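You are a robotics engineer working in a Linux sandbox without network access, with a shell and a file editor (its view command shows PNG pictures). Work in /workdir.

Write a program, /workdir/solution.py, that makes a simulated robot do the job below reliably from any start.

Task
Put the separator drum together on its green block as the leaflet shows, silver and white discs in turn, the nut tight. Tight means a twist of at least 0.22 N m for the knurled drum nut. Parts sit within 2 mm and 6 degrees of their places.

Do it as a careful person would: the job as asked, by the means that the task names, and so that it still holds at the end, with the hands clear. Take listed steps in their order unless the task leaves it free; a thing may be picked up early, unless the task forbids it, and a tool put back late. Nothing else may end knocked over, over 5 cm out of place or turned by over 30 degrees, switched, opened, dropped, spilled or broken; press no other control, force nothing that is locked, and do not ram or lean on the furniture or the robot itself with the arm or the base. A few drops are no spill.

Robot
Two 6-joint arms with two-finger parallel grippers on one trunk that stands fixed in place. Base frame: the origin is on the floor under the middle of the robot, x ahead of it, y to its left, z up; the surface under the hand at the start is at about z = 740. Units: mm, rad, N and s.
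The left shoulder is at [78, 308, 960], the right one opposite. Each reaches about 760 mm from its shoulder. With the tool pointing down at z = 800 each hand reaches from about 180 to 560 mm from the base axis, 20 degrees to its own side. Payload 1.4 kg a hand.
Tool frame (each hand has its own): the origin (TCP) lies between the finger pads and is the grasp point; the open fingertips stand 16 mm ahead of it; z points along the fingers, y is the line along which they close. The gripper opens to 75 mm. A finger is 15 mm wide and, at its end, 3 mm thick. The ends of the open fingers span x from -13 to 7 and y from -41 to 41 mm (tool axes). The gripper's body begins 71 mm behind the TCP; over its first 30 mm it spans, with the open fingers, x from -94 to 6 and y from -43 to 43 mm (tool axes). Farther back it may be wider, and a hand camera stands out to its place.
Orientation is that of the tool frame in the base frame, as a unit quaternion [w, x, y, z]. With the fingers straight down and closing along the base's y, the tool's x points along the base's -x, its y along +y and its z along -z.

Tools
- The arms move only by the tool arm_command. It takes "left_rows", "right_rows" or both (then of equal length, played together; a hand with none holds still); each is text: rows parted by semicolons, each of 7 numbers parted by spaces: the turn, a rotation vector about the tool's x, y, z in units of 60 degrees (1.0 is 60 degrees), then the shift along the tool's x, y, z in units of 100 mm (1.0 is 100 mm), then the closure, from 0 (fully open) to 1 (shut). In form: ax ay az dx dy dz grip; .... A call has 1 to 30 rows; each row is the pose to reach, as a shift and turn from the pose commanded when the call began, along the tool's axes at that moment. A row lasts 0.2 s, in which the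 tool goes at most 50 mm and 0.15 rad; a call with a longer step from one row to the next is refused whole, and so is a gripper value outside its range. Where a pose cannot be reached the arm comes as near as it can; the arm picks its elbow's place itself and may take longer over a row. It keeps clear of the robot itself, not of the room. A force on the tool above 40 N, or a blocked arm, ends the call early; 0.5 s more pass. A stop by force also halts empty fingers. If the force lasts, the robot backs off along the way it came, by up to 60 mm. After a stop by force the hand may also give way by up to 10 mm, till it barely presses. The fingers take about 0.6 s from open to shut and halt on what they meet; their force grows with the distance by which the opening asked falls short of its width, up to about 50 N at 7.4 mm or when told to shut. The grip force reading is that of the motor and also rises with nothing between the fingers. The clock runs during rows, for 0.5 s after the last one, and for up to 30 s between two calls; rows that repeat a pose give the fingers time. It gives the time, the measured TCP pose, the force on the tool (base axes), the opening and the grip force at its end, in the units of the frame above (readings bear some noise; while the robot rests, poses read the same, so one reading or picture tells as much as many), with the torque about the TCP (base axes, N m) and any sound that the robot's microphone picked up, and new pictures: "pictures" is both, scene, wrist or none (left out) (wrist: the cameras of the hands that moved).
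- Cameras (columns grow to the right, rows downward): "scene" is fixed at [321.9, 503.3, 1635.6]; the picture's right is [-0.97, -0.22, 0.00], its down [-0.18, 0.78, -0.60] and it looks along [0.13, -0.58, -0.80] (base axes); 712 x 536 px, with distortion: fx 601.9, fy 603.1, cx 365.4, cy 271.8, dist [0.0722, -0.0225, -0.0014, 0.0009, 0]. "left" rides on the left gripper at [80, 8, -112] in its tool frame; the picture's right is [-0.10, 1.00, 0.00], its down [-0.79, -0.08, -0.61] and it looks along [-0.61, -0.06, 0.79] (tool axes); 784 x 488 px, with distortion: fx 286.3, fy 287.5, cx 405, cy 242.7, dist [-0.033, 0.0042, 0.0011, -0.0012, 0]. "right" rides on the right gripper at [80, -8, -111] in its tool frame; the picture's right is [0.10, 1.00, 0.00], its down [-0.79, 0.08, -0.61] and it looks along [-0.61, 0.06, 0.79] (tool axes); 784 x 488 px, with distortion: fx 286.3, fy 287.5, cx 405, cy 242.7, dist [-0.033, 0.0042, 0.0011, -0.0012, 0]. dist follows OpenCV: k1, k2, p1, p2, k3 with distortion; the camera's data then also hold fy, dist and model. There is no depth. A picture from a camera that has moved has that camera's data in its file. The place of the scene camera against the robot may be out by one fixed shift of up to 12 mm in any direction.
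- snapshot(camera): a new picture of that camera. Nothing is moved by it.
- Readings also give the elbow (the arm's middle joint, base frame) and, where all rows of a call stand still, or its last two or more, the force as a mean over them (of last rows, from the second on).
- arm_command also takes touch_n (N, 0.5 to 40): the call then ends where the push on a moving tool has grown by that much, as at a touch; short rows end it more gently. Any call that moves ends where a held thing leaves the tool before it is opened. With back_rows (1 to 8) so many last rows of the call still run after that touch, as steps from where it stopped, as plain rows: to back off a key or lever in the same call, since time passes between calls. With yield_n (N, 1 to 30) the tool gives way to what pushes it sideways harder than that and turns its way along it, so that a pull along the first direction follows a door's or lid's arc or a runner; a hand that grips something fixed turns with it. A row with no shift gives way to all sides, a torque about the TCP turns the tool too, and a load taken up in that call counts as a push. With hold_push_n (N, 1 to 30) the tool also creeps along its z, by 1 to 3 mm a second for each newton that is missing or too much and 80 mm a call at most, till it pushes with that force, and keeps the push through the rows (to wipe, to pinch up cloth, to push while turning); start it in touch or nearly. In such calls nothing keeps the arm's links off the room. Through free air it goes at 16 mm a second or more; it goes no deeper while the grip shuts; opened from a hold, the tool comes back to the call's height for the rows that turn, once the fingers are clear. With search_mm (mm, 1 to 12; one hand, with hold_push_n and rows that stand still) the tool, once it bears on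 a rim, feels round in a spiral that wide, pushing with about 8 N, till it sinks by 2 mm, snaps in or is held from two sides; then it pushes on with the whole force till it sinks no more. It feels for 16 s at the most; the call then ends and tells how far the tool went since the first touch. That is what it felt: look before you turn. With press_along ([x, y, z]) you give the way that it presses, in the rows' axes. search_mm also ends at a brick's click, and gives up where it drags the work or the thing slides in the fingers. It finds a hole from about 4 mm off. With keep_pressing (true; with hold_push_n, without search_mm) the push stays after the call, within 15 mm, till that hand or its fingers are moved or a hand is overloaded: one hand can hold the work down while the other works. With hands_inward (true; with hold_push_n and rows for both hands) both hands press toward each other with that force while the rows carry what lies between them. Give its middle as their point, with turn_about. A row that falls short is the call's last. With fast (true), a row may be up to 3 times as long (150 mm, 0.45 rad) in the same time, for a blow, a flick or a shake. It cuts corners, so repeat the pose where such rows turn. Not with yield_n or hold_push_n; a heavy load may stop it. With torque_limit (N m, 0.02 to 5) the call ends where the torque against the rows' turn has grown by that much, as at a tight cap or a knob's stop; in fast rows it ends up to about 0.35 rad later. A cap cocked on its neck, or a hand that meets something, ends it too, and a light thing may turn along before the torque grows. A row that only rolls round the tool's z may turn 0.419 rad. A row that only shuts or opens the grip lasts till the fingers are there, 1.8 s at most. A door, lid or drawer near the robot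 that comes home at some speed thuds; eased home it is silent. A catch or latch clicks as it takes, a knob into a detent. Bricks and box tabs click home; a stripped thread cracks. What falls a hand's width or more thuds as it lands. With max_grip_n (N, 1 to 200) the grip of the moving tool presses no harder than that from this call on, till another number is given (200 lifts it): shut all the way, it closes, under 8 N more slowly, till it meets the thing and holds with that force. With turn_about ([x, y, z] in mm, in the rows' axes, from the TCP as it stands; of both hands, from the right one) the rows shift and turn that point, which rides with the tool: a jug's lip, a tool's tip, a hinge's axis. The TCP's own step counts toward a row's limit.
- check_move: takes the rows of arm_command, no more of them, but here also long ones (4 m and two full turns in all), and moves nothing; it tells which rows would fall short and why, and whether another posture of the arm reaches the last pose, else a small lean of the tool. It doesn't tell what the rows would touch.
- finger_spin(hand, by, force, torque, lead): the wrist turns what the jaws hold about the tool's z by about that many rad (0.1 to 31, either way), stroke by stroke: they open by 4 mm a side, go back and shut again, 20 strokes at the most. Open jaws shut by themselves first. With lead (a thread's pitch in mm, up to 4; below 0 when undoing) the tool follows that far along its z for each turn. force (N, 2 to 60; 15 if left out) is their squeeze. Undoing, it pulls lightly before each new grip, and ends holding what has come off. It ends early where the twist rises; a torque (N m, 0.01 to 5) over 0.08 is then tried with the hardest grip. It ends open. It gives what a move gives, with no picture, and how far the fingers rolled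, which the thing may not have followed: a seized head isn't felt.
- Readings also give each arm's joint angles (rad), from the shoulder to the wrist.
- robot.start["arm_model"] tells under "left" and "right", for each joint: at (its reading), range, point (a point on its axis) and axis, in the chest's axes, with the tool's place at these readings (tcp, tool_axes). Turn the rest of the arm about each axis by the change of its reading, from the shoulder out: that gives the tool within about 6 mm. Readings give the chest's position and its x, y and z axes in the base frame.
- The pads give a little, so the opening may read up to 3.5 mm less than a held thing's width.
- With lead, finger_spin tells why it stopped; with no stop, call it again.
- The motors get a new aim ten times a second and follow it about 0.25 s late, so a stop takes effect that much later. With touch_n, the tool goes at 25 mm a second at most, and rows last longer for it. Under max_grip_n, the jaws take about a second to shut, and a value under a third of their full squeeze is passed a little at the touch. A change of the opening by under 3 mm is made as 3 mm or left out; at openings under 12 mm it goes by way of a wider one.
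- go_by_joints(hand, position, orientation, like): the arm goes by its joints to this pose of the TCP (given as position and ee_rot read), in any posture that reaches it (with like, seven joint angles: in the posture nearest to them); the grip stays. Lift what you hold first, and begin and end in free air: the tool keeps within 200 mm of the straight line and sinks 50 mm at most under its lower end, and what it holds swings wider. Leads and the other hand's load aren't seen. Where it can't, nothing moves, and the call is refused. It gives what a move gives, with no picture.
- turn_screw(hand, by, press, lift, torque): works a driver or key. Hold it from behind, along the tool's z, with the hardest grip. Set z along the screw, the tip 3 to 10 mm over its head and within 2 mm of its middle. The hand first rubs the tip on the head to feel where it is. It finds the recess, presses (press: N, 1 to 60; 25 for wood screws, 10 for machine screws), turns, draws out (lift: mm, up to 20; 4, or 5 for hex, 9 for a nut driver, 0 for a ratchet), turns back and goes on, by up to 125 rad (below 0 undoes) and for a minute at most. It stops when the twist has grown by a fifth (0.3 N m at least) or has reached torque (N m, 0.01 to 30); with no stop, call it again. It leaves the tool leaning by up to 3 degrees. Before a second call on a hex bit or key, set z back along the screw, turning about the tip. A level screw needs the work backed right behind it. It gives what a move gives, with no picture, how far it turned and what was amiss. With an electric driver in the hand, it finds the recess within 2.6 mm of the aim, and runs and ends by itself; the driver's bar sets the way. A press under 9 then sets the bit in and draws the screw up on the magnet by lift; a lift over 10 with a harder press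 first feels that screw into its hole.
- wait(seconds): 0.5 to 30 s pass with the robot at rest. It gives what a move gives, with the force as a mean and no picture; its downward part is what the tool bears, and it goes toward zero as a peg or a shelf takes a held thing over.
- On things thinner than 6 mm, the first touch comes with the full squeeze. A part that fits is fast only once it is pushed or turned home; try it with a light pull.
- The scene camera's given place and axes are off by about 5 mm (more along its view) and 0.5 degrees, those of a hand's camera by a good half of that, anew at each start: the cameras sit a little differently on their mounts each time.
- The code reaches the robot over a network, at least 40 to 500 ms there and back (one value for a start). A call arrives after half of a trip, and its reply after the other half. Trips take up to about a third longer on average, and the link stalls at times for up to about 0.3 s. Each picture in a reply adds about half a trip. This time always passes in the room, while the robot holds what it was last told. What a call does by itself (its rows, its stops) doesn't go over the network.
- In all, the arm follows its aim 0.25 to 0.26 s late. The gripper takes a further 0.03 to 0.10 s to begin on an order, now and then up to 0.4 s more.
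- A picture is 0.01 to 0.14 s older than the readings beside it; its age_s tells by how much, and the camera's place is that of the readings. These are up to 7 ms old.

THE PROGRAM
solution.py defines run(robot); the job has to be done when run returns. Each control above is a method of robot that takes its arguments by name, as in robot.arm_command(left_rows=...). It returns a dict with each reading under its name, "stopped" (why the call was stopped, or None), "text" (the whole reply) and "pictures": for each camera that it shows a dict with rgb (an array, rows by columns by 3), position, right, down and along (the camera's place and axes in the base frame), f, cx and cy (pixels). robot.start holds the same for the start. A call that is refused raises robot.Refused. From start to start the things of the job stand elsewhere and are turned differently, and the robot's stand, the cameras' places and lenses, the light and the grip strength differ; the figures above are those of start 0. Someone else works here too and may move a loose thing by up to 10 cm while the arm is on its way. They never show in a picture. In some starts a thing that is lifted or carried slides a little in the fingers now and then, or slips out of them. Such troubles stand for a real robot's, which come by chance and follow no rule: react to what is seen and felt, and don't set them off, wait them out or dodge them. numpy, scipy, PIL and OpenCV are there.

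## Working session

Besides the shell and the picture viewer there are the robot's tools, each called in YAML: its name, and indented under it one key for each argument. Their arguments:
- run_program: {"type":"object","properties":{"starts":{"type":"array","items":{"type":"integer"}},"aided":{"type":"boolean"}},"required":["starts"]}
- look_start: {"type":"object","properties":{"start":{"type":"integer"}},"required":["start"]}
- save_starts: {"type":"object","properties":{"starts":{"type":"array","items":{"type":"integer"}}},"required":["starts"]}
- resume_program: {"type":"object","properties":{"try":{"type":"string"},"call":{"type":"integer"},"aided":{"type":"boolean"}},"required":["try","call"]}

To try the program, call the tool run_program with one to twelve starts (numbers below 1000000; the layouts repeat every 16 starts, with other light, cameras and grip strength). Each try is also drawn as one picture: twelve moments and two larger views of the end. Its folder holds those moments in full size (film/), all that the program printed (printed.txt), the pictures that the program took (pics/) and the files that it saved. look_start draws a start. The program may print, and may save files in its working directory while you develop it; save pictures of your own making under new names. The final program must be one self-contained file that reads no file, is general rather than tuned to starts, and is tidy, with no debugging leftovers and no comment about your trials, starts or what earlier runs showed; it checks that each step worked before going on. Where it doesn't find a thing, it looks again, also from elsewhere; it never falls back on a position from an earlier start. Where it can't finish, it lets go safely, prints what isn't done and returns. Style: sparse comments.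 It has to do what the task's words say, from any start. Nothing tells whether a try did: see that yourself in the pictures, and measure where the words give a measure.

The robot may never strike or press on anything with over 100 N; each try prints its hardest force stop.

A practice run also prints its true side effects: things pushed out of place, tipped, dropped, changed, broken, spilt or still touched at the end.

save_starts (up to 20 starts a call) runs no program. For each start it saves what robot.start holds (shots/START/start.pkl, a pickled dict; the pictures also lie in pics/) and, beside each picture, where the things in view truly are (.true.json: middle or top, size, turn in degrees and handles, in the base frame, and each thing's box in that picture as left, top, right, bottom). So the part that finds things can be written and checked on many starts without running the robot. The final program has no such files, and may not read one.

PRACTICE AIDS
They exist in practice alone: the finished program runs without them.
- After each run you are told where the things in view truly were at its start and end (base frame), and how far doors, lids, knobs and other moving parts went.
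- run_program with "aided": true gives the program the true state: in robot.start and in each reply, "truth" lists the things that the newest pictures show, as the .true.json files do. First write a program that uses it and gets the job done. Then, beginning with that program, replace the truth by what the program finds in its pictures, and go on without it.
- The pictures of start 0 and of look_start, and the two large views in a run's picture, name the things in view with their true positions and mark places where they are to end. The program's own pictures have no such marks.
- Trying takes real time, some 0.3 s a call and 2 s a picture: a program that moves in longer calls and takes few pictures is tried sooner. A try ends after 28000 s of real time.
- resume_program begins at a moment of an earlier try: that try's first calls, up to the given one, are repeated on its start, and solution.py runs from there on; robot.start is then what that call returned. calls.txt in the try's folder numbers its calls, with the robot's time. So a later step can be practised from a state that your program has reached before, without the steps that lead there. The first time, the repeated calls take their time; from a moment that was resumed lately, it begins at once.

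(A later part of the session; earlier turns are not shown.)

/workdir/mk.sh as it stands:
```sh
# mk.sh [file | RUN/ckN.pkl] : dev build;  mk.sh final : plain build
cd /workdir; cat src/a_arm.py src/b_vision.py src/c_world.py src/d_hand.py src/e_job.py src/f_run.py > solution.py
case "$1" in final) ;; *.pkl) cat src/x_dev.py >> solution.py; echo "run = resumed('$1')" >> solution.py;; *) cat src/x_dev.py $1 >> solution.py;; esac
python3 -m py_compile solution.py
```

```bash
cd /workdir && cat src/b_vision.py
```

```text
# ---------------------------------------------------------------- shapes

def circle(r, z, count):
    a = np.linspace(0, 2 * np.pi, count, endpoint=False)
    return np.c_[r * np.cos(a), r * np.sin(a), np.full(count, z)], np.c_[-np.sin(a), np.cos(a), 0 * a]


def stroke(start, end, spacing):
    count = int(np.clip(norm(end - start) / spacing, 2, 22))
    along = (np.arange(count)[:, None] + 0.5) / count
    return start + along * (end - start), np.tile(unit(end - start), (count, 1))


class Round:
    """A turned part given by its section (radius, height), anticlockwise.

    Creases index the corners that always show, contours those that show only against the background,
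    flanks the sides that give a silhouette; skin is a circle on the surface where its colour is read.
    """

    def __init__(self, section, creases, contours, flanks, skin):
        self.section, self.creases, self.contours, self.flanks = np.array(section, float), creases, contours, flanks
        self.radius, self.height = self.section.max(axis=0)
        self.skin = circle(*skin, 36)[0]
        solid = np.zeros((int(self.height * 4) + 4, int(self.radius * 4) + 4), np.uint8)
        cv2.fillPoly(solid, [np.round(self.section * 4 + [0, 1]).astype(np.int32)], 1)
        self.solid = cv2.erode(solid, np.ones((3, 3), np.uint8)) > 0

    def contains(self, points):
        row = np.clip(points[..., 2] * 4 + 1.5, 0, self.solid.shape[0] - 1).astype(int)
        column = np.minimum(np.hypot(points[..., 0], points[..., 1]) * 4 + 0.5, self.solid.shape[1] - 1).astype(int)
        return self.solid[row, column]

    def edges(self, eye):
        lines = []
        for i in self.creases + self.contours:
            r, z = self.section[i]
            points, tangents = circle(r, z, int(np.clip(3 * r, 24, 72)))
            if i in self.contours:
                outward, rise = points[:, :2] @ eye[:2] / r - r, eye[2] - z
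                before, after = self.section[i] - self.section[i - 1], self.section[i + 1] - self.section[i]
                keep = (before[1] * outward > before[0] * rise) != (after[1] * outward > after[0] * rise)
                points, tangents = points[keep], tangents[keep]
            lines.append((points, tangents))
        for i in self.flanks:
            (r0, z0), (r1, z1) = self.section[i:i + 2]
            cosine = (r0 + (r1 - r0) / (z1 - z0) * (eye[2] - z0)) / max(np.hypot(eye[0], eye[1]), 1e-6)
            for side in (-1, 1) if abs(cosine) < 0.95 else ():
                a = np.arctan2(eye[1], eye[0]) + side * np.arccos(cosine)
                way = np.array([np.cos(a), np.sin(a), 0])
                lines.append(stroke(r0 * way + z0 * UP, r1 * way + z1 * UP, 2.2))
        return lines


class Blocky:
    """Boxes (half x, half y, bottom, top) less hollows; rims (half x, half y, height, post) show as edges.

    A slab (half x, half y, half height, rounding) shows only against the background.
    """

    def __init__(self, boxes, hollows, rims, skin, slab=None):
        self.boxes, self.hollows, self.slab, self.lines = boxes, hollows, slab, []
        self.radius = max(np.hypot(box[0], box[1]) for box in boxes)
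        self.height = max(box[3] for box in boxes)
        self.skin = circle(*skin, 36)[0]
        for a, b, z, post in rims:
            corners = np.array([[a, b, z], [-a, b, z], [-a, -b, z], [a, -b, z]], float)
            for start, end in zip(corners, np.roll(corners, -1, axis=0)):
                self.lines.append(stroke(start + 0.06 * (end - start), end - 0.06 * (end - start), 2.2))
                if post:
                    self.lines.append(stroke(start, start + post * UP, 1.2))

    def contains(self, points):
        x, y, z = np.abs(points[..., 0]), np.abs(points[..., 1]), points[..., 2]

        def within(boxes, skin):
            return np.any([(x < a - skin) & (y < b - skin) & (z > low + skin) & (z < high - skin)
                           for a, b, low, high in boxes], axis=0)
        return within(self.boxes, 0.3) & ~within(self.hollows, -0.3)

    def edges(self, eye):
        lines = list(self.lines)
        if self.slab:
            *half, rounding = self.slab
            middle, inner = UP * half[2], np.array(half) - rounding
            for signs in ((1, 0, 1), (1, 0, -1), (-1, 0, 1), (-1, 0, -1), (0, 1, 1), (0, 1, -1), (0, -1, 1), (0, -1, -1)):
                corner, along = inner * signs, inner * np.equal(signs, 0)
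                normal = unit(np.cross(along, eye - middle - corner))
                normal *= np.sign(normal @ corner)
                if (normal * corner).min() >= 0:
                    lines.append(stroke(*(middle + corner + rounding * normal + end * along for end in (-1, 1)), 2.2))
        return lines


def hidden(points, eye, shape, pose):
    """Which of the points lie behind the shape, seen from the eye."""
    start, way = pose.into(points), unit(eye - points) @ pose.R
    middle, size = UP * shape.height / 2, np.hypot(shape.radius, shape.height / 2)
    along = np.sum((middle - start) * way, axis=1)
    near = (norm(start + along[:, None] * way - middle) < size) & (along > -size)
    result = np.zeros(len(points), bool)
    if near.any():
        t = np.maximum(along[near] - size, 1.0)[:, None] + np.arange(0, 2 * size, 1.2)
        result[near] = shape.contains(start[near, None] + t[..., None] * way[near, None]).any(axis=1)
    return result


def hand_hulls(opening):
    """Convex pieces of a hand, as corner points in its tool frame."""
    cuts = [(16, -5, 2.7), (-12, -25, 7.4), (-30, -38, 15), (-50, -64, 24), (-72, -94, 24)]
    rings = [[(6.5, 0, z), (6.5, thick, z), (far, 0, z), (far, min(thick, 6), z)] for z, far, thick in cuts]
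    hulls = [(np.array(a + b) + [0, opening / 2, 0]) * [1, side, 1] for side in (-1, 1) for a, b in zip(rings, rings[1:])]
    return hulls + [np.array([(x, y, z) for x in (8, -94) for y in (-50, 50) for z in (-68, -125)], float)]


def finger_edges(opening):
    """The fingers' outlines as the hand's own camera sees them, in the tool frame."""
    outer = [(6.5, 2.47, 15), (6.5, 5.19, 0), (6.5, 7.37, -12), (6.5, 14.96, -30), (6.5, 23.26, -50)]
    pairs = [*zip(outer, outer[1:]), ((-8.32, 0, 12), (-33.82, 0, -25)), ((6.5, 0.6, 14.87), (6.5, 2.4, 14.87))]
    return [stroke(*((np.array(pair) + [0, opening / 2, 0]) * [1, side, 1]), 2.2) for side in (-1, 1) for pair in pairs]


# ---------------------------------------------------------------- pictures

class Sighting:
    """A fitted pose with its score and its normal equations (info, pull) about the expected pose."""

    def __init__(self, pose, score=0.0, share=0.0, info=None, pull=None, strain=0.0):
        self.pose, self.score, self.share, self.info, self.pull, self.strain = pose, score, share, info, pull, strain


class View:
    def __init__(self, picture):
        self.focal = np.array([picture["f"], picture.get("fy", picture["f"])])
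        self.middle = np.array([picture["cx"], picture["cy"]])
        self.dist = np.array(picture.get("dist", np.zeros(5)), float)
        axes = np.array([picture[key] for key in ("right", "down", "along")]).T
        self.camera = Pose(rot(rotvec(axes)), picture["position"])
        self.smooth = cv2.GaussianBlur(picture["rgb"].astype(np.float32), (0, 0), 0.7)
        self.free = np.zeros(self.smooth.shape[:2], np.uint8)
        self.free[4:-4, 4:-4] = 1
        self.grain = None

    def project(self, points):
        local = self.camera.into(points)
        depth = np.maximum(local[..., 2], 5.0)
        x, y = np.clip(local[..., 0] / depth, -2.2, 2.2), np.clip(local[..., 1] / depth, -2.2, 2.2)
        k1, k2, p1, p2, k3 = self.dist
        r2 = x * x + y * y
        gain = 1 + r2 * (k1 + r2 * (k2 + r2 * k3))
        bent = np.stack([x * gain + 2 * p1 * x * y + p2 * (r2 + 2 * x * x),
                         y * gain + p1 * (r2 + 2 * y * y) + 2 * p2 * x * y], axis=-1)
        return bent * self.focal + self.middle

    def gradient(self, points):
        """Pixels per mm: for each point a 2 x 3 matrix."""
        return np.stack([self.project(points + 0.1 * axis) - self.project(points) for axis in np.eye(3)], axis=-1) / 0.1

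    def on_level(self, uv, z):
        matrix = np.array([[self.focal[0], 0, self.middle[0]], [0, self.focal[1], self.middle[1]], [0, 0, 1]])
        xy = cv2.undistortPoints(np.array(uv, float).reshape(-1, 1, 2), matrix, self.dist)[:, 0]
        rays = np.c_[xy, np.ones(len(xy))] @ self.camera.R.T
        return self.camera.p + rays * ((z - self.camera.p[2]) / np.minimum(rays[:, 2], -0.05))[:, None]

    def sample(self, image, uv, mode=cv2.INTER_LINEAR):
        if len(uv) == 0:
            return np.zeros(uv.shape[:-1] + image.shape[2:])
        flat = uv.reshape(len(uv), -1, 2).astype(np.float32)
        return cv2.remap(image, flat, None, mode).reshape(uv.shape[:-1] + image.shape[2:])

    def shows(self, uv):
        return self.sample(self.free, uv, cv2.INTER_NEAREST) > 0

    def blank(self, hulls, margin):
        for hull in hulls:
            if self.camera.into(hull)[:, 2].min() > 10:
                corners = cv2.convexHull(np.round(self.project(hull)).astype(np.int32))
                cv2.fillConvexPoly(self.free, corners, 0)
                cv2.polylines(self.free, [corners], True, 0, 2 * margin)

    def visible(self, points, bodies):
        seen = self.shows(self.project(points))
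        for shape, pose in bodies:
            seen[seen] = ~hidden(points[seen], self.camera.p, shape, pose)
        return seen

    def trace(self, points, tangents):
        uv = self.project(points)
        return uv, unit(self.project(points + 0.2 * tangents) - uv)[:, ::-1] * [-1, 1]

    def outline(self, shape, pose, others=()):
        """Visible edge points and tangents in the shape's frame, and their share of those that face the camera."""
        points, tangents = (np.vstack(column) for column in zip(*shape.edges(pose.into(self.camera.p))))
        facing = ~hidden(pose.out(points), self.camera.p, shape, pose)
        points, tangents = points[facing], tangents[facing]
        seen = self.visible(pose.out(points), others)
        return points[seen], tangents[seen], seen.mean()

    def colours(self, shape, pose, others=()):
        points = pose.out(shape.skin)
        return self.sample(self.smooth, self.project(points[self.visible(points, [(shape, pose), *others])]))

    def edge_near(self, uv, normals, reach):
        """Offset along each normal to the likeliest edge within reach (pixels), and its strength from 0 to 1."""
        offsets = np.arange(-np.ceil(reach) - 1.5, np.ceil(reach) + 1.6, 0.5)
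        line = uv[:, None] + offsets[:, None] * normals[:, None]
        side = (normals[:, ::-1] * [1, -1])[:, None]
        colours = sum(self.sample(self.smooth, line + s * side) for s in (-1, 0, 1)) / 3
        contrast = norm(colours[:, 3:-1] - colours[:, 1:-3]) / (colours[:, 2:-2].mean(axis=2) + 60)
        light = (colours + 1) ** 1.6
        slope = norm(light[:, 2:] - light[:, :-2])
        left, mid, right = slope[:, :-2], slope[:, 1:-1], slope[:, 2:]
        peak = (mid >= left) & (mid > right) & self.shows(line[:, 2:-2])
        where = offsets[2:-2] + 0.25 * (right - left) / np.maximum(2 * mid - left - right, 1e-6) * peak
        strength = peak * np.clip((contrast - 0.015) / (contrast + 0.04), 0, 1)
        best = np.argmax(strength * np.exp(-2 * (where / reach) ** 2), axis=1)[:, None]
        return np.take_along_axis(where, best, 1)[:, 0], np.take_along_axis(strength, best, 1)[:, 0]

    def agreement(self, uv, normals):
        """How well the picture's gradients follow the normals, from -1 to 1."""
        if self.grain is None:
            soft = cv2.GaussianBlur(self.smooth, (0, 0), 0.6)
            gx, gy = (cv2.Sobel(soft, cv2.CV_32F, *d) / (soft.mean(axis=2, keepdims=True) + 60) for d in ((1, 0), (0, 1)))
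            doubled = np.dstack([(gx * gx - gy * gy).sum(axis=2), (2 * gx * gy).sum(axis=2)])
            doubled *= (self.free / (norm(doubled) + 0.06))[..., None]
            self.grain = cv2.GaussianBlur(doubled.astype(np.float32), (0, 0), 1.0)
        grain = self.sample(self.grain, uv)
        return grain[..., 0] * (normals[:, 0] ** 2 - normals[:, 1] ** 2) + grain[..., 1] * 2 * normals[:, 0] * normals[:, 1]

    def slide(self, shape, pose, offsets, others=()):
        """The agreement of the shape's outline with the picture for each shift in pixels."""
        points, tangents, share = self.outline(shape, pose, others)
        if len(points) < 15:
            return np.zeros(len(offsets))
        thin = max(1, len(points) // 90)
        uv, normals = self.trace(pose.out(points[::thin]), tangents[::thin] @ pose.R.T)
        return self.agreement(uv + offsets[:, None], normals).mean(axis=1) * share ** 0.3

    def fit(self, shape, expected, spread, start, others=(), reaches=(4, 3, 2.5, 2, 1.5, 1.5)):
        """Refines start on the picture's edges; spread is the covariance about the expected pose."""
        pose, prior = start, np.linalg.inv(spread + 1e-9 * np.eye(6))
        for count, reach in enumerate(reaches):
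            if count % 3 == 0:
                local, tangents, share = self.outline(shape, pose, others)
                if len(local) < 15:
                    return Sighting(pose)
            points = pose.out(local)
            uv, normals = self.trace(points, tangents @ pose.R.T)
            offset, strength = self.edge_near(uv, normals, reach)
            strength = strength * np.clip(0.3 + 1.4 * self.agreement(uv + offset[:, None] * normals, normals), 0, 1)
            push = np.einsum("ni,nij->nj", normals, self.gradient(points))
            J = np.c_[push, np.cross(points - pose.p, push)]
            off, step = pose.minus(expected), np.zeros(6)
            for _ in range(3):
                weight = strength / (1 + ((offset - J @ step) / (reach / 3)) ** 2) * min(3, 400 / len(J))
                info, pull = J.T @ (J * weight[:, None]), J.T @ (weight * (offset + J @ off))
                step = np.linalg.solve(info + prior, pull) - off
            pose = expected.nudged(off + step)
        score = np.mean(strength * np.exp(-((offset - J @ step) / 0.9) ** 2))
        return Sighting(pose, score, share, info, pull, (off + step) @ prior @ (off + step))

    def track(self, shape, expected, spread, others=()):
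        """The best fit within the spread."""
        arm = expected.R @ UP * shape.height / 3
        G = self.gradient(expected.p + arm)
        H = np.c_[G, np.cross(arm, G)]
        blur = H @ spread @ H.T + np.eye(2)
        reach = np.minimum(3.5 * np.sqrt(np.diag(blur)), 70)
        offsets = np.stack(np.meshgrid(*(np.arange(-(r // 1.5), r // 1.5 + 1) * 1.5 for r in reach)), -1).reshape(-1, 2)
        strain = np.sum(offsets @ np.linalg.inv(blur) * offsets, axis=1)
        offsets, strain = offsets[strain < 14], strain[strain < 14]
        scores = self.slide(shape, expected, offsets, others) - 0.005 * strain
        fits = []
        for i in peaks(offsets, scores, 4, 3):
            if scores[i] > 0.7 * scores.max() or not fits:
                start = expected.nudged(spread @ H.T @ np.linalg.solve(blur, offsets[i]))
                fits.append(self.fit(shape, expected, spread, start, others))
        return max(fits, key=lambda fit: fit.score - 0.003 * fit.strain)


def peaks(places, scores, apart, count):
    """Indices of the best scores whose places lie apart."""
    left, found = np.ones(len(scores), bool), []
    while left.any() and len(found) < count:
        found.append(np.flatnonzero(left)[np.argmax(scores[left])])
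        left &= norm(places - places[found[-1]]) > apart
    return found
```

```bash
cd /workdir && cat src/c_world.py
```

```text
# ---------------------------------------------------------------- the parts

TABLE, BOARD = 740.0, 750.3


class Kind:
    """A sort of part: how many there are, where they rest (height, doubt) and a test of their colour."""

    def __init__(self, name, shape, count, level, tint, weight=0.0):
        self.name, self.shape, self.count, self.level, self.tint, self.weight = name, shape, count, level, tint, weight

    def matches(self, colours):
        return self.tint(colours[..., 0] + 5, colours[..., 1] + 5, colours[..., 2] + 5)


def pale(r, g, b):
    return (r < 1.7 * g) & (b < 1.25 * g) & (r > 0.75 * g) & (g > 45)


BLOCK = Kind("block", Blocky([(58.7, 48.7, 1.2, 15), (33.85, 33.85, 13, 23.8)], [(16, 16, 16, 40)],
                             [(33.85, 33.85, 23.8, 0), (33.85, 33.85, 16.1, 0), (16, 16, 23.8, 0), (16, 16, 16.1, 0)],
                             (27, 24.3), (59.8, 49.75, 8, 3.4)),
             1, (TABLE, 0.3), lambda r, g, b: (g > 1.08 * r) & (g > 1.1 * b))
BOTTOM = Kind("drum bottom", Round([(0, 8), (32, 8), (32, 14.1), (24.5, 14.1), (24.5, 16.1), (6.4, 19.8), (6.4, 76.3),
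                                    (5.9, 76.3), (5.9, 87.7), (4.85, 88.7), (0, 88.7)], [2, 4, 9], [1], [5, 7], (28.5, 14.2)),
              1, (BOARD - 3, 5), pale, 0.6)
RING = Kind("sealing ring", Round([(29.6, 4.6), (25.5, 4.6), (25.5, 0), (29.6, 0), (29.6, 4.6)], [0, 1], [2, 3], [3], (27.5, 4.7)),
            1, (BOARD + 9, 0.5), lambda r, g, b: (r < 80) & (g < 80) & (b < 80))
HOLDER = Kind("disc holder", Round([(6.9, 0), (23.1, 0.35), (23.1, 0.5), (12.7, 11.2), (9.45, 11.2), (9.45, 47.3), (7.1, 50.3),
                                    (6.9, 50.3)], [1, 7], [5, 6], [2, 4], (17, 7)),
              1, (BOARD, 0.5), lambda r, g, b: (b > 1.5 * r) & (b > 1.22 * g), 0.1)
DISC = Kind("disc", Round([(10, 0), (23.9, 0), (23.9, 2), (13.95, 12), (10, 12)], [3, 4], [1, 2], [2], (19, 7.1)),
            7, (BOARD + 12, 0.4), pale, 0.1)
CONE = Kind("red cone", Round([(10, 0), (24, 0), (24, 1.8), (14, 11.7), (12.5, 11.7), (12.5, 22), (10, 22)],
                              [5, 6], [1, 2], [2, 4], (19, 7)),
            1, (BOARD + 12, 0.4), lambda r, g, b: (r > 1.7 * g) & (r > 1.7 * b), 0.1)
COVER = Kind("drum cover", Round([(7, 0), (29.6, 0), (29.6, 35.5), (15.95, 49.3), (15.95, 58.1), (7, 58.1)],
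                                 [2, 4, 5], [1], [1, 2, 3], (23, 42.4)),
             1, (BOARD - 3, 5), pale, 0.7)
NUT = Kind("drum nut", Round([(6.3, 0), (16, 0), (17.3, 1.6), (17.3, 11.2), (16, 13.1), (6.3, 13.1)],
                             [4, 5], [1, 2, 3], [2], (17.35, 6)),
           1, (BOARD, 0.5), lambda r, g, b: (r > 1.35 * b) & (g > 1.2 * b), 0.4)
KINDS = [BLOCK, CONE, HOLDER, RING, NUT, COVER, BOTTOM, DISC]
FOOT = Blocky([(14.5, 14.5, 0, 8)], [(0, 0, 0, 0)], [(14.5, 14.5, 0.3, 7.2)], (10, 0))


# ---------------------------------------------------------------- what is known

class Belief:
    """A Kalman filter; each node owns a slice of its error state."""

    def __init__(self):
        self.P, self.nodes = np.zeros((0, 0)), []

    def enrol(self, node, doubts):
        node.index = len(self.P) + np.arange(len(doubts))
        self.P = block_diag(self.P, np.diag(np.square(doubts)))
        self.nodes.append(node)

    def loosen(self, index, doubts, keep=1.0):
        self.P[index] *= np.reshape(keep, (-1, 1))
        self.P[:, index] *= keep
        self.P[index, index] += np.square(doubts)

    def update(self, H, info, pull):
        gain = self.P @ H.T @ np.linalg.inv(np.eye(len(H)) + info @ H @ self.P @ H.T)
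        change = gain @ pull
        self.P = self.P - gain @ info @ H @ self.P
        self.P = (self.P + self.P.T) / 2
        for node in self.nodes:
            node.correct(change[node.index])


def about(twists, lever):
    """Twists (columns) taken at a point that lies by lever from their own."""
    return np.vstack([twists[:3] + np.cross(twists[3:].T, lever).T, twists[3:]])


class Node:
    """A pose that rides on its parent (None: the room)."""

    def __init__(self, belief, parent, local, doubts):
        self.belief, self.parent, self.local = belief, parent, local
        belief.enrol(self, doubts)

    @property
    def pose(self):
        return self.parent.pose @ self.local if self.parent else self.local

    def correct(self, change):
        self.local = self.local.nudged(change)

    def jacobian(self, point):
        J = self.parent.jacobian(point) if self.parent else np.zeros((6, len(self.belief.P)))
        R = self.parent.pose.R if self.parent else np.eye(3)
        J[:, self.index] += about(block_diag(R, R), point - self.pose.p)
        return J

    def against(self, other):
        """How the error state moves this node relative to the other."""
        point = self.pose.p
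        return self.jacobian(point) - (other.jacobian(point) if other else 0)

    def loosen(self, doubts):
        self.belief.loosen(self.index, doubts)

    def hand_to(self, parent):
        frame = parent.pose if parent else upright([0, 0, 0])
        change = np.eye(len(self.belief.P))
        change[self.index] = block_diag(frame.R.T, frame.R.T) @ self.against(parent)
        self.belief.P = change @ self.belief.P @ change.T
        self.parent, self.local = parent, frame.inverse() @ self.pose

    def reset(self, parent, local, doubts):
        self.parent, self.local = parent, local
        self.belief.loosen(self.index, doubts, 0.0)

    def pin(self, local, doubts):
        """Takes it as known that the node lies at this pose on its parent."""
        info = np.diag(1 / np.square(doubts))
        self.belief.update(np.eye(len(self.belief.P))[self.index], info, info @ local.minus(self.local))


class Excess:
    """By what share a thing looks larger than its shape, which one camera takes for its being nearer."""

    def __init__(self, belief, doubt):
        self.share = 0.0
        belief.enrol(self, [doubt])

    def correct(self, change):
        self.share += change[0]


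class Thing(Node):
    def __init__(self, belief, kind):
        super().__init__(belief, None, upright([0, 0, 0]), np.zeros(6))
        self.kind, self.shape, self.name = kind, kind.shape, kind.name
        self.excess = Excess(belief, 0.15 / min(kind.shape.radius, 40))
        self.found, self.seen, self.home, self.streaks = False, None, None, []

    @property
    def fitted(self):
        return isinstance(self.parent, Thing)

    @property
    def root(self):
        return self.parent.root if self.fitted else self

    @property
    def slip(self):
        """How far it may have gone unnoticed: in the fingers, or pushed where it stands."""
        if self.parent and not self.fitted:
            return np.array([4, 0.5, 4, 0.04, 0.2, 0.04])
        if self.kind is BLOCK:
            return np.array([5, 5, 0, 0, 0, 0.1])
        return np.array([2, 2, 2, 0.05, 0.05, 0] if self.fitted else [5, 5, 5, 0.1, 0.1, 0])

    def apparent(self, lens):
        """The pose in which the lens should see it, and how the error state moves that pose."""
        ray, H = self.pose.p - lens.pose.p, self.against(lens)
        H[:3, self.excess.index[0]] = -ray
        return self.pose + -self.excess.share * ray, H


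def streakiness(view, pose, bodies):
    """How unevenly a disc's flank shines round its axis: bright metal does, white plastic does not."""
    points = pose.out(np.array([circle(r, 27.7 - 1.09 * r, 72)[0] for r in (16.5, 18, 19.5, 21)]))
    normals = unit(unit(points - pose.out(UP * 7)) + pose.R[:, 2])
    clear = view.visible(points.reshape(-1, 3), bodies).reshape(4, -1) & (np.sum(unit(view.camera.p - points) * normals, -1) > 0.35)
    clear &= np.roll(clear, 3, 1) & np.roll(clear, -3, 1)
    shine = np.log(view.sample(view.smooth, view.project(points)).mean(axis=2) + 10)
    ripple = np.abs(shine - (np.roll(shine, 3, 1) + np.roll(shine, -3, 1)) / 2)
    return [ripple[clear].mean()] if clear.sum() >= 40 else []


class World:
    def __init__(self):
        self.belief = Belief()
        self.parts = {kind: [Thing(self.belief, kind) for _ in range(kind.count)] for kind in KINDS}

    @property
    def things(self):
        return [thing for parts in self.parts.values() for thing in parts if thing.root.found]

    def missing(self, kind):
        return [thing for thing in self.parts[kind] if not thing.found]

    def forget(self, thing):
        thing.parent, thing.local, thing.found, thing.streaks = None, thing.pose, False, []

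    def riders(self, thing):
        return [other for parts in self.parts.values() for other in parts if other.root is thing and other is not thing]

    def bodies(self, but=None):
        return [(thing.shape, thing.pose) for thing in self.things if thing is not but]

    def sight(self, view, lens, thing, doubts=np.zeros(6)):
        """The thing's best fit within what is believed and these further doubts, if it is a likely one."""
        view.camera, (pose, H), others = lens.pose, thing.apparent(lens), self.bodies(thing)
        own = H[:, thing.index] * doubts
        sighting = view.track(thing.shape, pose, H @ self.belief.P @ H.T + own @ own.T, others)
        return sighting if self.plausible(view, thing.kind, sighting, others) else None

    def plausible(self, view, kind, sighting, others, new=False):
        if sighting.score < (0.4 if new else 0.33) or sighting.share < (0.55 if new else 0.15) or sighting.strain > 25:
            return False
        colours = view.colours(kind.shape, sighting.pose, others)
        if not new and (len(colours) < 8 or sighting.score > 0.55):
            return True
        return len(colours) >= 8 and kind.matches(colours).mean() > 0.4

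    def absorb(self, view, lens, thing, sighting):
        """Edges err together, so a fit is trusted no further than a fraction of a pixel in place and size."""
        if thing.kind is DISC and not thing.fitted:
            thing.streaks += streakiness(view, sighting.pose, self.bodies())
        ray = thing.pose.p - lens.pose.p
        pixel = norm(ray) / view.focal[0]
        depth = 0.25 * pixel / min(thing.shape.radius, 35) * ray
        floor = block_diag((0.15 * pixel) ** 2 * np.eye(3) + np.outer(depth, depth), 0.004 ** 2 * np.eye(3))
        damp = np.linalg.inv(np.eye(6) + sighting.info @ floor)
        self.belief.update(thing.apparent(lens)[1], damp @ sighting.info, damp @ sighting.pull)
        thing.seen, view.camera = sighting, lens.pose

    def observe(self, view, lens, focus):
        """Fits the things that the view shows, the plainest first; those in focus are also sought nearby."""
        def plainness(thing):
            share = view.outline(thing.shape, thing.pose, self.bodies(thing))[2]
            return (share > 0.25) * share * min(thing.shape.radius, 40) / norm(thing.pose.p - lens.pose.p)

        for thing in self.things:
            thing.seen = None
        for size, thing in sorted(((plainness(thing), thing) for thing in self.things), key=lambda pair: -pair[0]):
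            if size < 0.04:
                break
            sighting = self.sight(view, lens, thing)
            if thing in focus:
                astray = self.sight(view, lens, thing, thing.slip)
                if astray and astray.score > (sighting.score + 0.06 if sighting else 0.4):
                    thing.loosen(thing.slip)
                    sighting = astray
            if sighting:
                self.absorb(view, lens, thing, sighting)

    def candidates(self, view, kind, level):
        """Poses on the level where the picture looks most like the kind, found tile by tile."""
        shape, lift = kind.shape, UP * kind.shape.height / 3
        tinted = cv2.blur((kind.matches(view.smooth) * view.free).astype(np.float32), (41, 41))
        tiles = np.mgrid[12:view.free.shape[1]:24, 12:view.free.shape[0]:24].reshape(2, -1).T
        offsets = np.mgrid[-12:13:2, -12:13:2].reshape(2, -1).T
        poses, scores = [], []
        for tile, p in zip(tiles, view.on_level(tiles, level + lift[2]) - lift):
            if tinted[tile[1], tile[0]] < (0.1 if kind is BLOCK else 0.02) or norm(p - view.camera.p) > 480:
                continue
            for yaw in range(0, 180, 6) if kind is BLOCK else [0]:
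                if 200 < p[0] < 720 and abs(p[1]) < 620:
                    score = view.slide(shape, upright(p, yaw), offsets)
                    poses.append(upright(view.on_level(tile + offsets[score.argmax()], level + lift[2])[0] - lift, yaw))
                    scores.append(score.max())
        places = np.array([pose.p for pose in poses])
        return [poses[i] for i in peaks(places, np.array(scores), 12, 4 + 2 * kind.count) if scores[i] > 0.12]

    def discover(self, view, lens, kind, anywhere):
        """Finds the missing things of a kind that the view shows, on their usual level or anywhere."""
        level, doubt = (BOARD, 10) if anywhere and kind is not BLOCK else kind.level
        lean = 0.12 if doubt > 1 and (anywhere or kind is COVER) else 0.004
        doubts = np.array([12, 12, doubt, lean, lean, 0.1 if kind is BLOCK else 0.001])
        view.camera, first = lens.pose, self.missing(kind)[0]
        load = [(rider.shape, first.pose.inverse() @ rider.pose) for rider in self.riders(first)]
        found = []
        for pose in self.candidates(view, kind, level):
            H, others = lens.jacobian(pose.p), self.bodies() + [(shape, pose @ local) for shape, local in load]
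            spread = np.diag(doubts ** 2) + H @ self.belief.P @ H.T
            sighting = view.fit(kind.shape, pose, spread, pose, others, (6, 5, 4, 3, 3, 2, 2, 1.5, 1.5))
            if self.plausible(view, kind, sighting, others, new=not load):
                found.append((sighting.score, view.camera.inverse() @ sighting.pose, pose.yaw))
        for (_, seen, yaw) in sorted(found, key=lambda entry: -entry[0]):
            view.camera = lens.pose
            ray = view.camera.R @ seen.p
            p = view.camera.p + ray * (level - view.camera.p[2]) / ray[2]
            if not self.missing(kind) or any(norm((p - thing.pose.p)[:2]) < 0.6 * (kind.shape.radius + thing.shape.radius)
                                             for thing in self.things if thing.pose.p[2] < level + 40):
                continue
            thing = self.missing(kind)[0]
            thing.reset(None, upright(p, yaw), doubts)
            thing.found, (pose, H) = True, thing.apparent(lens)
            sighting = view.fit(kind.shape, pose, H @ self.belief.P @ H.T, view.camera @ seen, self.bodies(thing), (3, 2, 1.5, 1.5))
            thing.found = self.plausible(view, kind, sighting, self.bodies(thing), new=not load)
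            if thing.found:
                self.absorb(view, lens, thing, sighting)
```

```bash
cd /workdir && cat src/d_hand.py; cat src/x_dev.py; cat xshort.py; cat sm.sh ev.sh
```

```text
# ---------------------------------------------------------------- the arms

STIFFNESS = np.array([80.0, 80.0, 80.0, 5.0, 5.0, 5.0]) * 1000
SAG = np.array([0, -5, -2.5, -0.7, 0, 0]) / 1000
FRICTION = np.array([7, 24.5, 18.5, 16, 12, 12.5]) / 1000
BACKLASH = np.array([3, 2, 0.5, 0.7, 2, 1]) / 1000
DRIFT = np.array([2.5, 2.5, 2.5, 4, 4, 4]) / 1000
MID_POSTURE = np.array([0, 0.7, 1.2, 0.9, 1.57, 0])
FULLY_OPEN = 75.0
TIP = np.array([0.0, 0.0, 15.5])


class Arm:
    """Knows where the tool truly is and drives it there against friction and backlash.

    The belief holds its joints' offsets, their slopes, their slow drift and the shift of its base.
    """

    def __init__(self, robot, side, belief):
        self.robot, self.side, self.belief = robot, side, belief
        self.chain = Chain(robot.start, side)
        self.errors, self.shift, self.play = np.zeros((3, 6)), np.zeros(3), np.zeros(6)
        belief.enrol(self, np.r_[0.008, 0.015, 0.015, 0.045, 0.025, 0.035, np.full(6, 0.006), DRIFT, 12, 4, 4])
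        self.q = self.chain.at.copy()
        self.aim, self.way = self.q.copy(), np.zeros(6)
        self.closure, self.held = 0.0, None
        self.read(robot.start)
        self.lens = self.mount(robot.start)

    def offsets(self, q):
        return self.errors[0] + self.errors[1] * (q - MID_POSTURE) + self.errors[2]

    def correct(self, change):
        self.errors += change[:18].reshape(3, 6)
        self.shift += change[18:]
        self.joints = self.q + self.offsets(self.q) + self.play
        pose, self.J = self.chain.forward(self.joints)
        self.pose = pose + self.shift

    def jacobian(self, point):
        J, twists = np.zeros((6, len(self.belief.P))), about(self.J, point - self.pose.p)
        J[:, self.index] = np.hstack([twists, twists * (self.q - MID_POSTURE), twists, np.eye(6, 3)])
        return J

    def told_pose(self, reply):
        w, x, y, z = reply[self.side + "_ee_rot"]
        return Pose(Rotation.from_quat([x, y, z, w]).as_matrix(), reply[self.side + "_position"])

    def read(self, reply):
        q = np.array(reply[self.side + "_joint angles"])[JOINTS]
        pose, J = self.chain.forward(q)
        q += np.linalg.pinv(J[:3]) @ (reply[self.side + "_position"] - pose.p)
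        play = np.clip(self.play - (q - self.q), -BACKLASH, BACKLASH)
        keep = np.exp(-np.abs(q - self.q).max() / 0.4)
        self.belief.loosen(self.index[12:18], np.hypot(DRIFT * np.sqrt(1 - keep ** 2), 0.25 * (play - self.play)), keep)
        self.errors[2] *= keep
        self.q, self.play, self.reply = q, play, reply
        self.opening = reply[self.side + "_opening"]
        self.correct(np.zeros(21))

    def mount(self, reply):
        """Finds how the camera sits on the hand from the outlines of the fingers."""
        view = View(reply["pictures"][self.side])
        told = self.told_pose(reply).inverse() @ view.camera
        points, tangents = (np.vstack(column) for column in zip(*finger_edges(self.opening)))
        prior, off = np.diag([1 / 2.5 ** 2] * 3 + [1 / 0.004 ** 2] * 3), np.zeros(6)
        for reach in (14, 12, 10, 8, 6, 5, 4, 3, 3, 2, 2, 1.5, 1.5):
            view.camera = told.nudged(off)
            uv, normals = view.trace(points, tangents)
            offset, strength = view.edge_near(uv, normals, reach)
            push = -np.einsum("ni,nij->nj", normals, view.gradient(points))
            J = np.c_[push, np.cross(points - view.camera.p, push)]
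            weight = strength / (1 + (offset / (reach / 3)) ** 2)
            off = np.linalg.solve(J.T @ (J * weight[:, None]) + prior, J.T @ (weight * (offset + J @ off)))
        if np.mean((np.abs(offset) < 1) & (strength > 0.2)) < 0.55:
            return Node(self.belief, self, told, [3, 3, 3, 0.005, 0.005, 0.005])
        return Node(self.belief, self, told.nudged(off), [0.6, 0.4, 0.6, 0.003, 0.003, 0.003])

    def hulls(self):
        return [self.pose.out(hull) for hull in hand_hulls(self.opening)]

    def view(self, picture):
        view = View(picture)
        view.camera = self.lens.pose
        view.blank(self.hulls(), 3)
        return view

    def heading(self, point):
        return bearing(point - self.chain.points[0])

    def solve(self, goal, margin=0.05, seed=None):
        """The true joint angles for a pose, or None where it is out of reach."""
        if seed is None:
            seed = MID_POSTURE + [np.radians(self.heading(goal.p)) * self.chain.axes[0, 2], 0, 0, 0, 0, 0]
        joints = self.chain.inverse(goal + -self.shift, seed)
        return joints if joints is not None and self.chain.room(joints - self.offsets(joints)) > margin else None

    def solve_leaning(self, goal, seed):
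        """Leans the fingers outward as far as it takes to reach the goal's place."""
        across = turn(self.heading(goal.p)) @ [0, -1, 0]
        for lean in np.radians(np.arange(0, 45, 1.5)):
            joints = self.solve(Pose(rot(across * lean) @ goal.R, goal.p), 0.04, seed)
            if joints is not None:
                return joints
        raise Trouble(f"the {self.side} hand cannot reach {np.round(goal.p)}")

    def lead(self, way, joints=None):
        """How far the aim must lead the joints for them to go that way and to bear the load."""
        pose, J = self.chain.forward(self.joints if joints is None else joints)
        lead = SAG + way * FRICTION
        lead[1] *= (norm((pose.p - self.chain.points[0])[:2]) - 58) / 392
        if self.held:
            lever = pose.R @ self.held.local.out(UP * self.held.shape.height / 3)
            lead += about(J, lever)[2] * self.held.kind.weight / STIFFNESS
        return lead

    def send(self, aims, **options):
        poses = [self.chain.forward(self.aim)[0]]
        steps = []
        for last, aim in zip([self.aim, *aims], aims):
            gap = np.abs(self.chain.forward(aim)[0].minus(poses[-1]))
            count = int(max(norm(gap[:3]) / 44, norm(gap[3:]) / 0.14)) + 1
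            steps += [last + (aim - last) * (i + 1) / count for i in range(count)]
            poses += [self.chain.forward(step)[0] for step in steps[-count:]]
        for first in range(0, len(steps), 30):
            rows = [poses[first].inverse() @ pose for pose in poses[first + 1:first + 31]]
            text = ";".join(" ".join(f"{x:.6f}" for x in (*rotvec(row.R) * 3 / np.pi, *row.p / 100, self.closure)) for row in rows)
            self.call(self.robot.arm_command, **{self.side + "_rows": text}, **options)
            self.aim = steps[first + len(rows) - 1]
            if self.reply["stopped"] or "out of reach" in self.reply["text"]:
                why = self.reply["stopped"] or f"the {self.side} hand fell short"
                self.regain()
                raise Trouble(why)

    def call(self, control, **arguments):
        try:
            self.read(control(**arguments))
        except self.robot.Refused as refusal:
            raise Trouble(f"the robot refused: {refusal}") from refusal

    def regain(self):
        """A call that ends early leaves the aim unknown, so it is set anew where the arm stands."""
        self.aim, self.way = self.q.copy(), np.zeros(6)
        position, orientation, like = (self.reply[self.side + key] for key in ("_position", "_ee_rot", "_joint angles"))
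        self.call(self.robot.go_by_joints, hand=self.side, position=position, orientation=orientation, like=like)

    def aims_along(self, poses):
        """The aims that take the joints through the poses."""
        aims, joints, turning = [], self.joints, self.joints.copy()
        for pose in poses:
            joints = self.solve_leaning(pose, joints)
            moved = np.where(np.abs(joints - turning) > 0.0006, joints - turning, 0)
            self.way, turning = np.where(moved != 0, np.sign(moved), self.way), turning + moved
            aims.append(joints - self.offsets(joints - self.errors[0]) + self.way * BACKLASH + self.lead(self.way, joints))
        return aims

    def move(self, *goals, speed=30.0):
        """Takes the fingertips through the goals in straight lines, at up to speed mm a row."""
        tip = upright(TIP)
        poses, start = [], self.pose @ tip
        for goal in goals:
            gap = (goal @ tip).minus(start)
            length = max(norm(gap[:3]), 280 * norm(gap[3:]))
            if length < 0.5 and goal is not goals[-1]:
                continue
            count = int(1.5 * length / speed) + 2
            shares = (1 - np.cos(np.pi * np.arange(1, count + 1) / count)) / 2
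            poses += [start.nudged(gap * share) @ tip.inverse() for share in (*shares, 1, 1)]
            start = goal @ tip
        self.send(self.aims_along(poses))

    def sweep(self, width, force, poses):
        """Sets the opening and goes briskly through the poses."""
        self.closure = 1 - width / FULLY_OPEN
        self.send([self.aim, *self.aims_along(poses)], max_grip_n=force)

    def turns_to(self, local, target):
        """The turns of the shoulder and the wrist's two bends that bring a point of the hand to the target."""
        point = self.pose.out(local)
        levers = about(self.J, point - self.pose.p)[:3, [1, 3, 4]]
        return np.linalg.solve(levers, target - point), norm(levers.T)

    def miss(self, local, target):
        """By how much the point would pass the target if the shoulder alone were lowered."""
        turns, levers = self.turns_to(local, target)
        return norm((turns * levers)[1:])

    def trim(self, local, target, within):
        """Slow steps stick and jump, so the wrist is tapped into line with short pulses."""
        extra, last = np.zeros(2), np.zeros(2)
        for _ in range(10):
            turns, levers = (values[1:] for values in self.turns_to(local, target))
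            wanted = np.sign(turns) * (np.abs(turns) * levers > 0.7 * within)
            if norm(turns * levers) < within:
                break
            extra = np.where(turns * last <= 0, 0, extra + 0.35 * (np.abs(turns) > 0.65 * np.abs(last)))
            pulse, last, self.way = np.zeros(6), turns * np.abs(wanted), np.zeros(6)
            pulse[3:5] = wanted * (1.35 + extra + np.minimum(np.abs(turns) / [0.006, 0.004], 2.5))
            self.send([self.q + self.lead(pulse), self.q + self.lead(0)])

    def dip(self, local, height, slack):
        """Lowers a point of the hand to the height by the shoulder alone; tells whether it came within the slack."""
        lever = -about(self.J, self.pose.R @ local)[2, 1]
        shoulder = np.array([0, 1, 0, 0, 0, 0])
        aim = self.q + self.lead(shoulder) - shoulder * max(0, 2 - slack) / lever
        self.way, most = 1.0 * shoulder, np.inf
        for _ in range(4):
            left = self.pose.out(local)[2] - height
            if left > slack:
                aims = [aim + share * shoulder * min(left, most) / lever for share in (0.25, 0.5, 0.75, 1, 1)]
                self.send(aims)
                aim, most = aims[-1], 3.0
        return self.pose.out(local)[2] - height <= slack

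    def shake(self, size, beats=8):
        """Rocks the wrist about its aim, which frees a part that sticks."""
        aim, a = self.aim, np.arange(beats) * np.pi / 2
        swings = size * np.linspace(1, 0.4, beats)[:, None] * np.c_[np.zeros((beats, 3)), np.cos(a), 1.5 * np.sin(a), np.cos(a)]
        self.send([*(aim + swings), aim])

    def torque(self):
        return abs(self.reply[self.side + "_moment"][2])

    def set_opening(self, width, force=200):
        self.closure = 1 - min(width, FULLY_OPEN) / FULLY_OPEN
        self.send([self.aim] * 3, max_grip_n=force)


import pickle, time, traceback, io, os
np.set_printoptions(precision=1, suppress=True, linewidth=200)
LOG, EVENTS, SHOTS, BASE, T0 = [], [], [], [0], time.time()
NAMES = {'green drum block': BLOCK, 'drum bottom': BOTTOM, 'rubber sealing ring': RING, 'disc holder': HOLDER, 'silver disc': DISC, 'white disc': DISC, 'red dividing cone': CONE, 'drum cover': COVER, 'knurled drum nut': NUT}
_print = print
def say(*a): EVENTS.append('%3d ' % len(LOG) + ' '.join(str(x) for x in a))
def print(*a): say('PRINT', *a); _print(len(LOG), *a); flush()
def flush(): open('events.txt', 'w').write('\n'.join(EVENTS) + '\n')
class Spy:
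    def __init__(s, robot): s.robot, s.start, s.Refused = robot, robot.start, robot.Refused; s.keep('start', {}, robot.start)
    def keep(s, name, kw, r):
        c = dict(r); c['pictures'] = {k: dict(p, rgb=cv2.imencode('.png', p['rgb'])[1]) for k, p in (r.get('pictures') or {}).items()}
        LOG.append((name, kw, c)); s.last = r
    def __getattr__(s, name):
        def call(**kw):
            r = getattr(s.robot, name)(**kw); s.keep(name, kw, r)
            extra = [l for l in r['text'].split('\n') if not l.startswith(('t:', 'left_', 'right_', 'chest', 'picture', 'Picture', 'right joints allow', 'left joints allow'))]
            if r['stopped'] or extra: say('!!', name, r['stopped'], extra)
            return r
        return call
def truth_of(thing, truth):
    c = thing.pose.out(UP * thing.shape.height / 2); ts = [t for t in truth or [] if NAMES.get(t['name']) is thing.kind]
    return min(ts, key=lambda t: norm(c - t['centre'])) if ts else None
def TR(): return LOG[-1][2].get('truth') or next((l[2]['truth'] for l in LOG[::-1] if l[2].get('truth')), None)
def _wrap(cls, name, after, before=None):
    f = getattr(cls, name)
    def g(self, *a, **k):
        ctx = dict(pose=self.pose) if cls is Arm else {}
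        if before: before(self, *a, **k)
        r = f(self, *a, **k); after and after(self, r, ctx, *a, **k); return r
    setattr(cls, name, g)
def _moved(arm, r, ctx, *goals, **k):
    say('move', arm.side[0], 't%.0f' % arm.reply['t'], goals[-1].p, 'd', goals[-1].p - ctx['pose'].p, 'err', arm.pose.minus(goals[-1]) * [1, 1, 1, 57, 57, 57], 'lag', ((arm.aim - arm.q) * 1000).round().astype(int))
_wrap(Arm, 'move', _moved)
_wrap(Arm, 'set_opening', lambda arm, r, ctx, *a: say('grip', arm.side[0], np.array(a), arm.opening, arm.reply[arm.side + '_grasp_force'], 'shift', arm.pose.p - ctx['pose'].p))
_wrap(Arm, 'torque', lambda arm, r, ctx: say('twist %.2f' % r, 'lag %.0f' % ((arm.aim - arm.q)[5] * 1000)))
_look = Hands.look
def look(self, arm, *a, **k):
    before = arm.pose; v = _look(self, arm, *a, **k); truth = TR(); W = self.world
    say('look', arm.side[0], 'jump', arm.pose.p - before.p, ' '.join('%s%d/%d' % (t.kind.name.split()[-1][:3], 100 * t.seen.score, t.seen.strain) for t in W.things if t.seen and (t.kind is not DISC or t in a)), *['UNSEEN:' + t.name for t in a if not t.seen])
    b = W.parts[BLOCK][0]; tb = b.found and truth_of(b, truth)
    for a in self.arms.values():
        if a.held:
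            h = a.held; t = truth_of(h, truth)
            say('  held', h.kind.name, 'seen%d' % (100 * h.seen.score) if h.seen else 'UNSEEN', 'local', h.local.p, 'at', h.pose.p, 'tilt %.1f' % h.pose.tilt, 'open', a.opening, *(('true tilt', t['tilt'], 'err', h.pose.out(UP * h.shape.height / 2) - t['centre'] - (b.pose.p + 12 * UP - tb['centre'] if tb else 0)) if t else ()))
    SHOTS.append((len(LOG) - 1, arm.side, (v.camera.R, v.camera.p), cv2.imencode('.png', v.free)[1], [(t.kind.name, t.pose.R, t.pose.p, bool(t.seen)) for t in W.things]))
    return v
Hands.look = look
def _observe(W, view, lens, focus, f=World.observe):
    old = {t: t.local for t in focus}; f(W, view, lens, focus)
    for t, l in old.items():
        d = t.local.minus(l)
        if norm(d[:3]) > 2.5 or norm(d[3:]) > .07: say('  ASTRAY', t.name, d * [1, 1, 1, 57, 57, 57])
World.observe = _observe
def _discover(W, view, lens, kind, anywhere, f=World.discover):
    m, t0 = W.missing(kind), time.time(); f(W, view, lens, kind, anywhere)
    for t in m:
        if t.found: tt = truth_of(t, TR()); say('found', t.name, 'anywhere' * int(anywhere), t.pose.p, 'tilt %.0f' % t.pose.tilt, '%.2f' % t.seen.score, tt and (t.pose.out(UP * t.shape.height / 2) - tt['centre'], tt['tilt']))
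World.discover = _discover
_wrap(Hands, 'plan', lambda J, r, ctx, *a: say('PLAN', r[0].name, r[0].pose.p, r[1].side, 'swing %.0f' % (r[2] - r[1].heading(r[0].pose.p)), 'pitch', r[3], (100 * np.array(r[0].streaks)), (truth_of(r[0], TR()) or {}).get('name')))
def _foot(view, bottom, f=foot_scores):
    s = f(view, bottom); t = truth_of(bottom, TR()); r = np.abs(wrap(np.arange(90) - s.argmax(), 90)) > 8
    say('foot', s.argmax(), '%.2f %.2f' % (s.max(), s[r].max()), t and 'true %.0f' % ((t['yaw'] - bottom.pose.yaw) % 90)); return s
foot_scores = _foot
_wrap(Arm, 'dip', lambda arm, r, ctx, local, z, slack: say('dip', r, '%.1f -> %.1f' % (ctx['pose'].out(local)[2] - z, arm.pose.out(local)[2] - z), arm.pose.out(local) - ctx['pose'].out(local), 'lag', ((arm.aim - arm.q) * 1000).round().astype(int)))
_wrap(Arm, 'shake', lambda arm, r, ctx, *a: say('shake', arm.pose.p - ctx['pose'].p))
def _trim(arm, local, target, within, f=Arm.trim):
    m, n = arm.miss(local, target), len(LOG); f(arm, local, target, within); say('trim %.2f -> %.2f in %d' % (m, arm.miss(local, target), len(LOG) - n))
Arm.trim = _trim
_wrap(Hands, 'descend', lambda J, r, ctx, *a: r or say('MISSED', a[4]))
def report(J, thing):
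    truth = TR(); t = truth_of(thing, truth); k = truth_of(thing.parent or J.block, truth)
    say('== REPORT', thing.kind.name, 'seen' if thing.seen else 'UNSEEN', 'local', thing.local.p, 'tilt %.1f' % thing.local.tilt, t and (t['name'], (np.array(t['centre']) - (k['centre'] if k else 0))[:2], t['foot_top_z'], t['tilt'], t['yaw']))
def _seat(J, arm, part, *a, f=Job.check_seat):
    pin = part.pin; part.pin = lambda *a: (report(J, part), pin(*a))
    try: f(J, arm, part, *a)
    except Trouble: report(J, part); raise
    finally: del part.pin
Job.check_seat = _seat
_wrap(Job, 'ring_seated', lambda J, r, ctx: [say('ring_seated', r)] + [report(J, t) for t in (J.ring, J.cover) if t.fitted])
_wrap(Arm, 'sweep', lambda arm, r, ctx, *a: say('sweep t%.1f' % arm.reply['t'], arm.pose.out(TIP), 'yaw %.0f' % arm.pose.yaw, arm.opening))
_GLOBAL = {k: v for k, v in list(globals().items()) if isinstance(v, (type, Kind)) and getattr(v, '__module__', '') == Job.__module__}
class _P(pickle.Pickler):
    def persistent_id(s, o):
        if isinstance(o, Spy): return 'robot'
        if isinstance(o, Round) or isinstance(o, Blocky):
            for k, v in _GLOBAL.items():
                if isinstance(v, Kind) and v.shape is o: return 'shape:' + k
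        for k, v in _GLOBAL.items():
            if v is o: return k
def checkpoint(J):
    n = BASE[0] + len(LOG) - 1; f = io.BytesIO(); _P(f).dump(J); open('ck%d.pkl' % n, 'wb').write(f.getvalue()); say('CHECKPOINT call', n, 'real %.0f' % (time.time() - T0)); flush()
_wrap(Job, 'persist', None, lambda J, step, d: (say('STEP', step.__name__, [getattr(x, 'name', x) for x in d]), checkpoint(J)))
_wrap(Hands, 'find', None, lambda J, kind: J.world.missing(kind) and len(LOG) > 12 and checkpoint(J))
def restore(robot, path):
    class U(pickle.Unpickler):
        def persistent_load(s, k): return robot if k == 'robot' else _GLOBAL[k[6:]].shape if k.startswith('shape:') else _GLOBAL[k]
    BASE[0] = int(path.split('ck')[-1][:-4])
    J = U(open('/workdir/runs/' + path, 'rb')).load(); n = len(EVENTS); new = _Job(type('F', (), dict(start=pickle.load(open('/workdir/shots/0/start.pkl', 'rb'))))); del EVENTS[n:]
    J.cover = J.world.parts[COVER][0]
    for a, b in [(J, new), (J.world, new.world), *zip(J.arms.values(), new.arms.values()), *[(t, new.block) for ts in J.world.parts.values() for t in ts]]:
        for k, v in vars(b).items(): vars(a).setdefault(k, v)
    return J
def excess(J): say('EXCESS', ' '.join('%s %.2f(%.2f)' % (t.kind.name.split()[-1][:3], 100 * t.excess.share, 100 * J.world.belief.P[t.excess.index[0], t.excess.index[0]] ** .5) for t in J.world.things))
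_wrap(Job, 'finish', None, excess)
def guarded(f):
    def run(robot):
        try: f(Spy(robot))
        except Exception: say(traceback.format_exc()); _print(traceback.format_exc()[-600:])
        finally: pickle.dump((LOG, SHOTS), open('log.pkl', 'wb')); flush()
    return run
_run, _Job = run, Job
def resumed(path):
    def f(robot):
        global Job
        Job = lambda robot: restore(robot, path)
        _run(robot)
    return guarded(f)
run = guarded(_run)
Job.tighten_nut = lambda J: J.centre_ring()
# sm.sh RUN : summary of a run
for d in /workdir/runs/$1*; do echo "## $d"; grep -E "$2PRINT|!!|Traceback|Error|REPORT|MISSED|foot|ASTRAY|UNSEEN|EXCESS|anywhere" $d/events.txt | sed -E "s/ +/ /g; s/\[ /[/g; s/array//g" | cut -c1-170; done
# ev.sh RUN [from [to]] : compact events
awk -v a=${2:-0} -v b=${3:-99999} '($1+0>=a && $1+0<=b) || $1+0==0' /workdir/runs/$1*/events.txt | sed -E "s/ dis[0-9]+\/[0-9]+//g; s/ +/ /g; s/\[ /[/g; s/\{'speed.*//; s/ lag \[[^]]*\]$LAG//" | cut -c1-190
```

```bash
cd /workdir && sh mk.sh xshort.py
```

```text
(no output)
```

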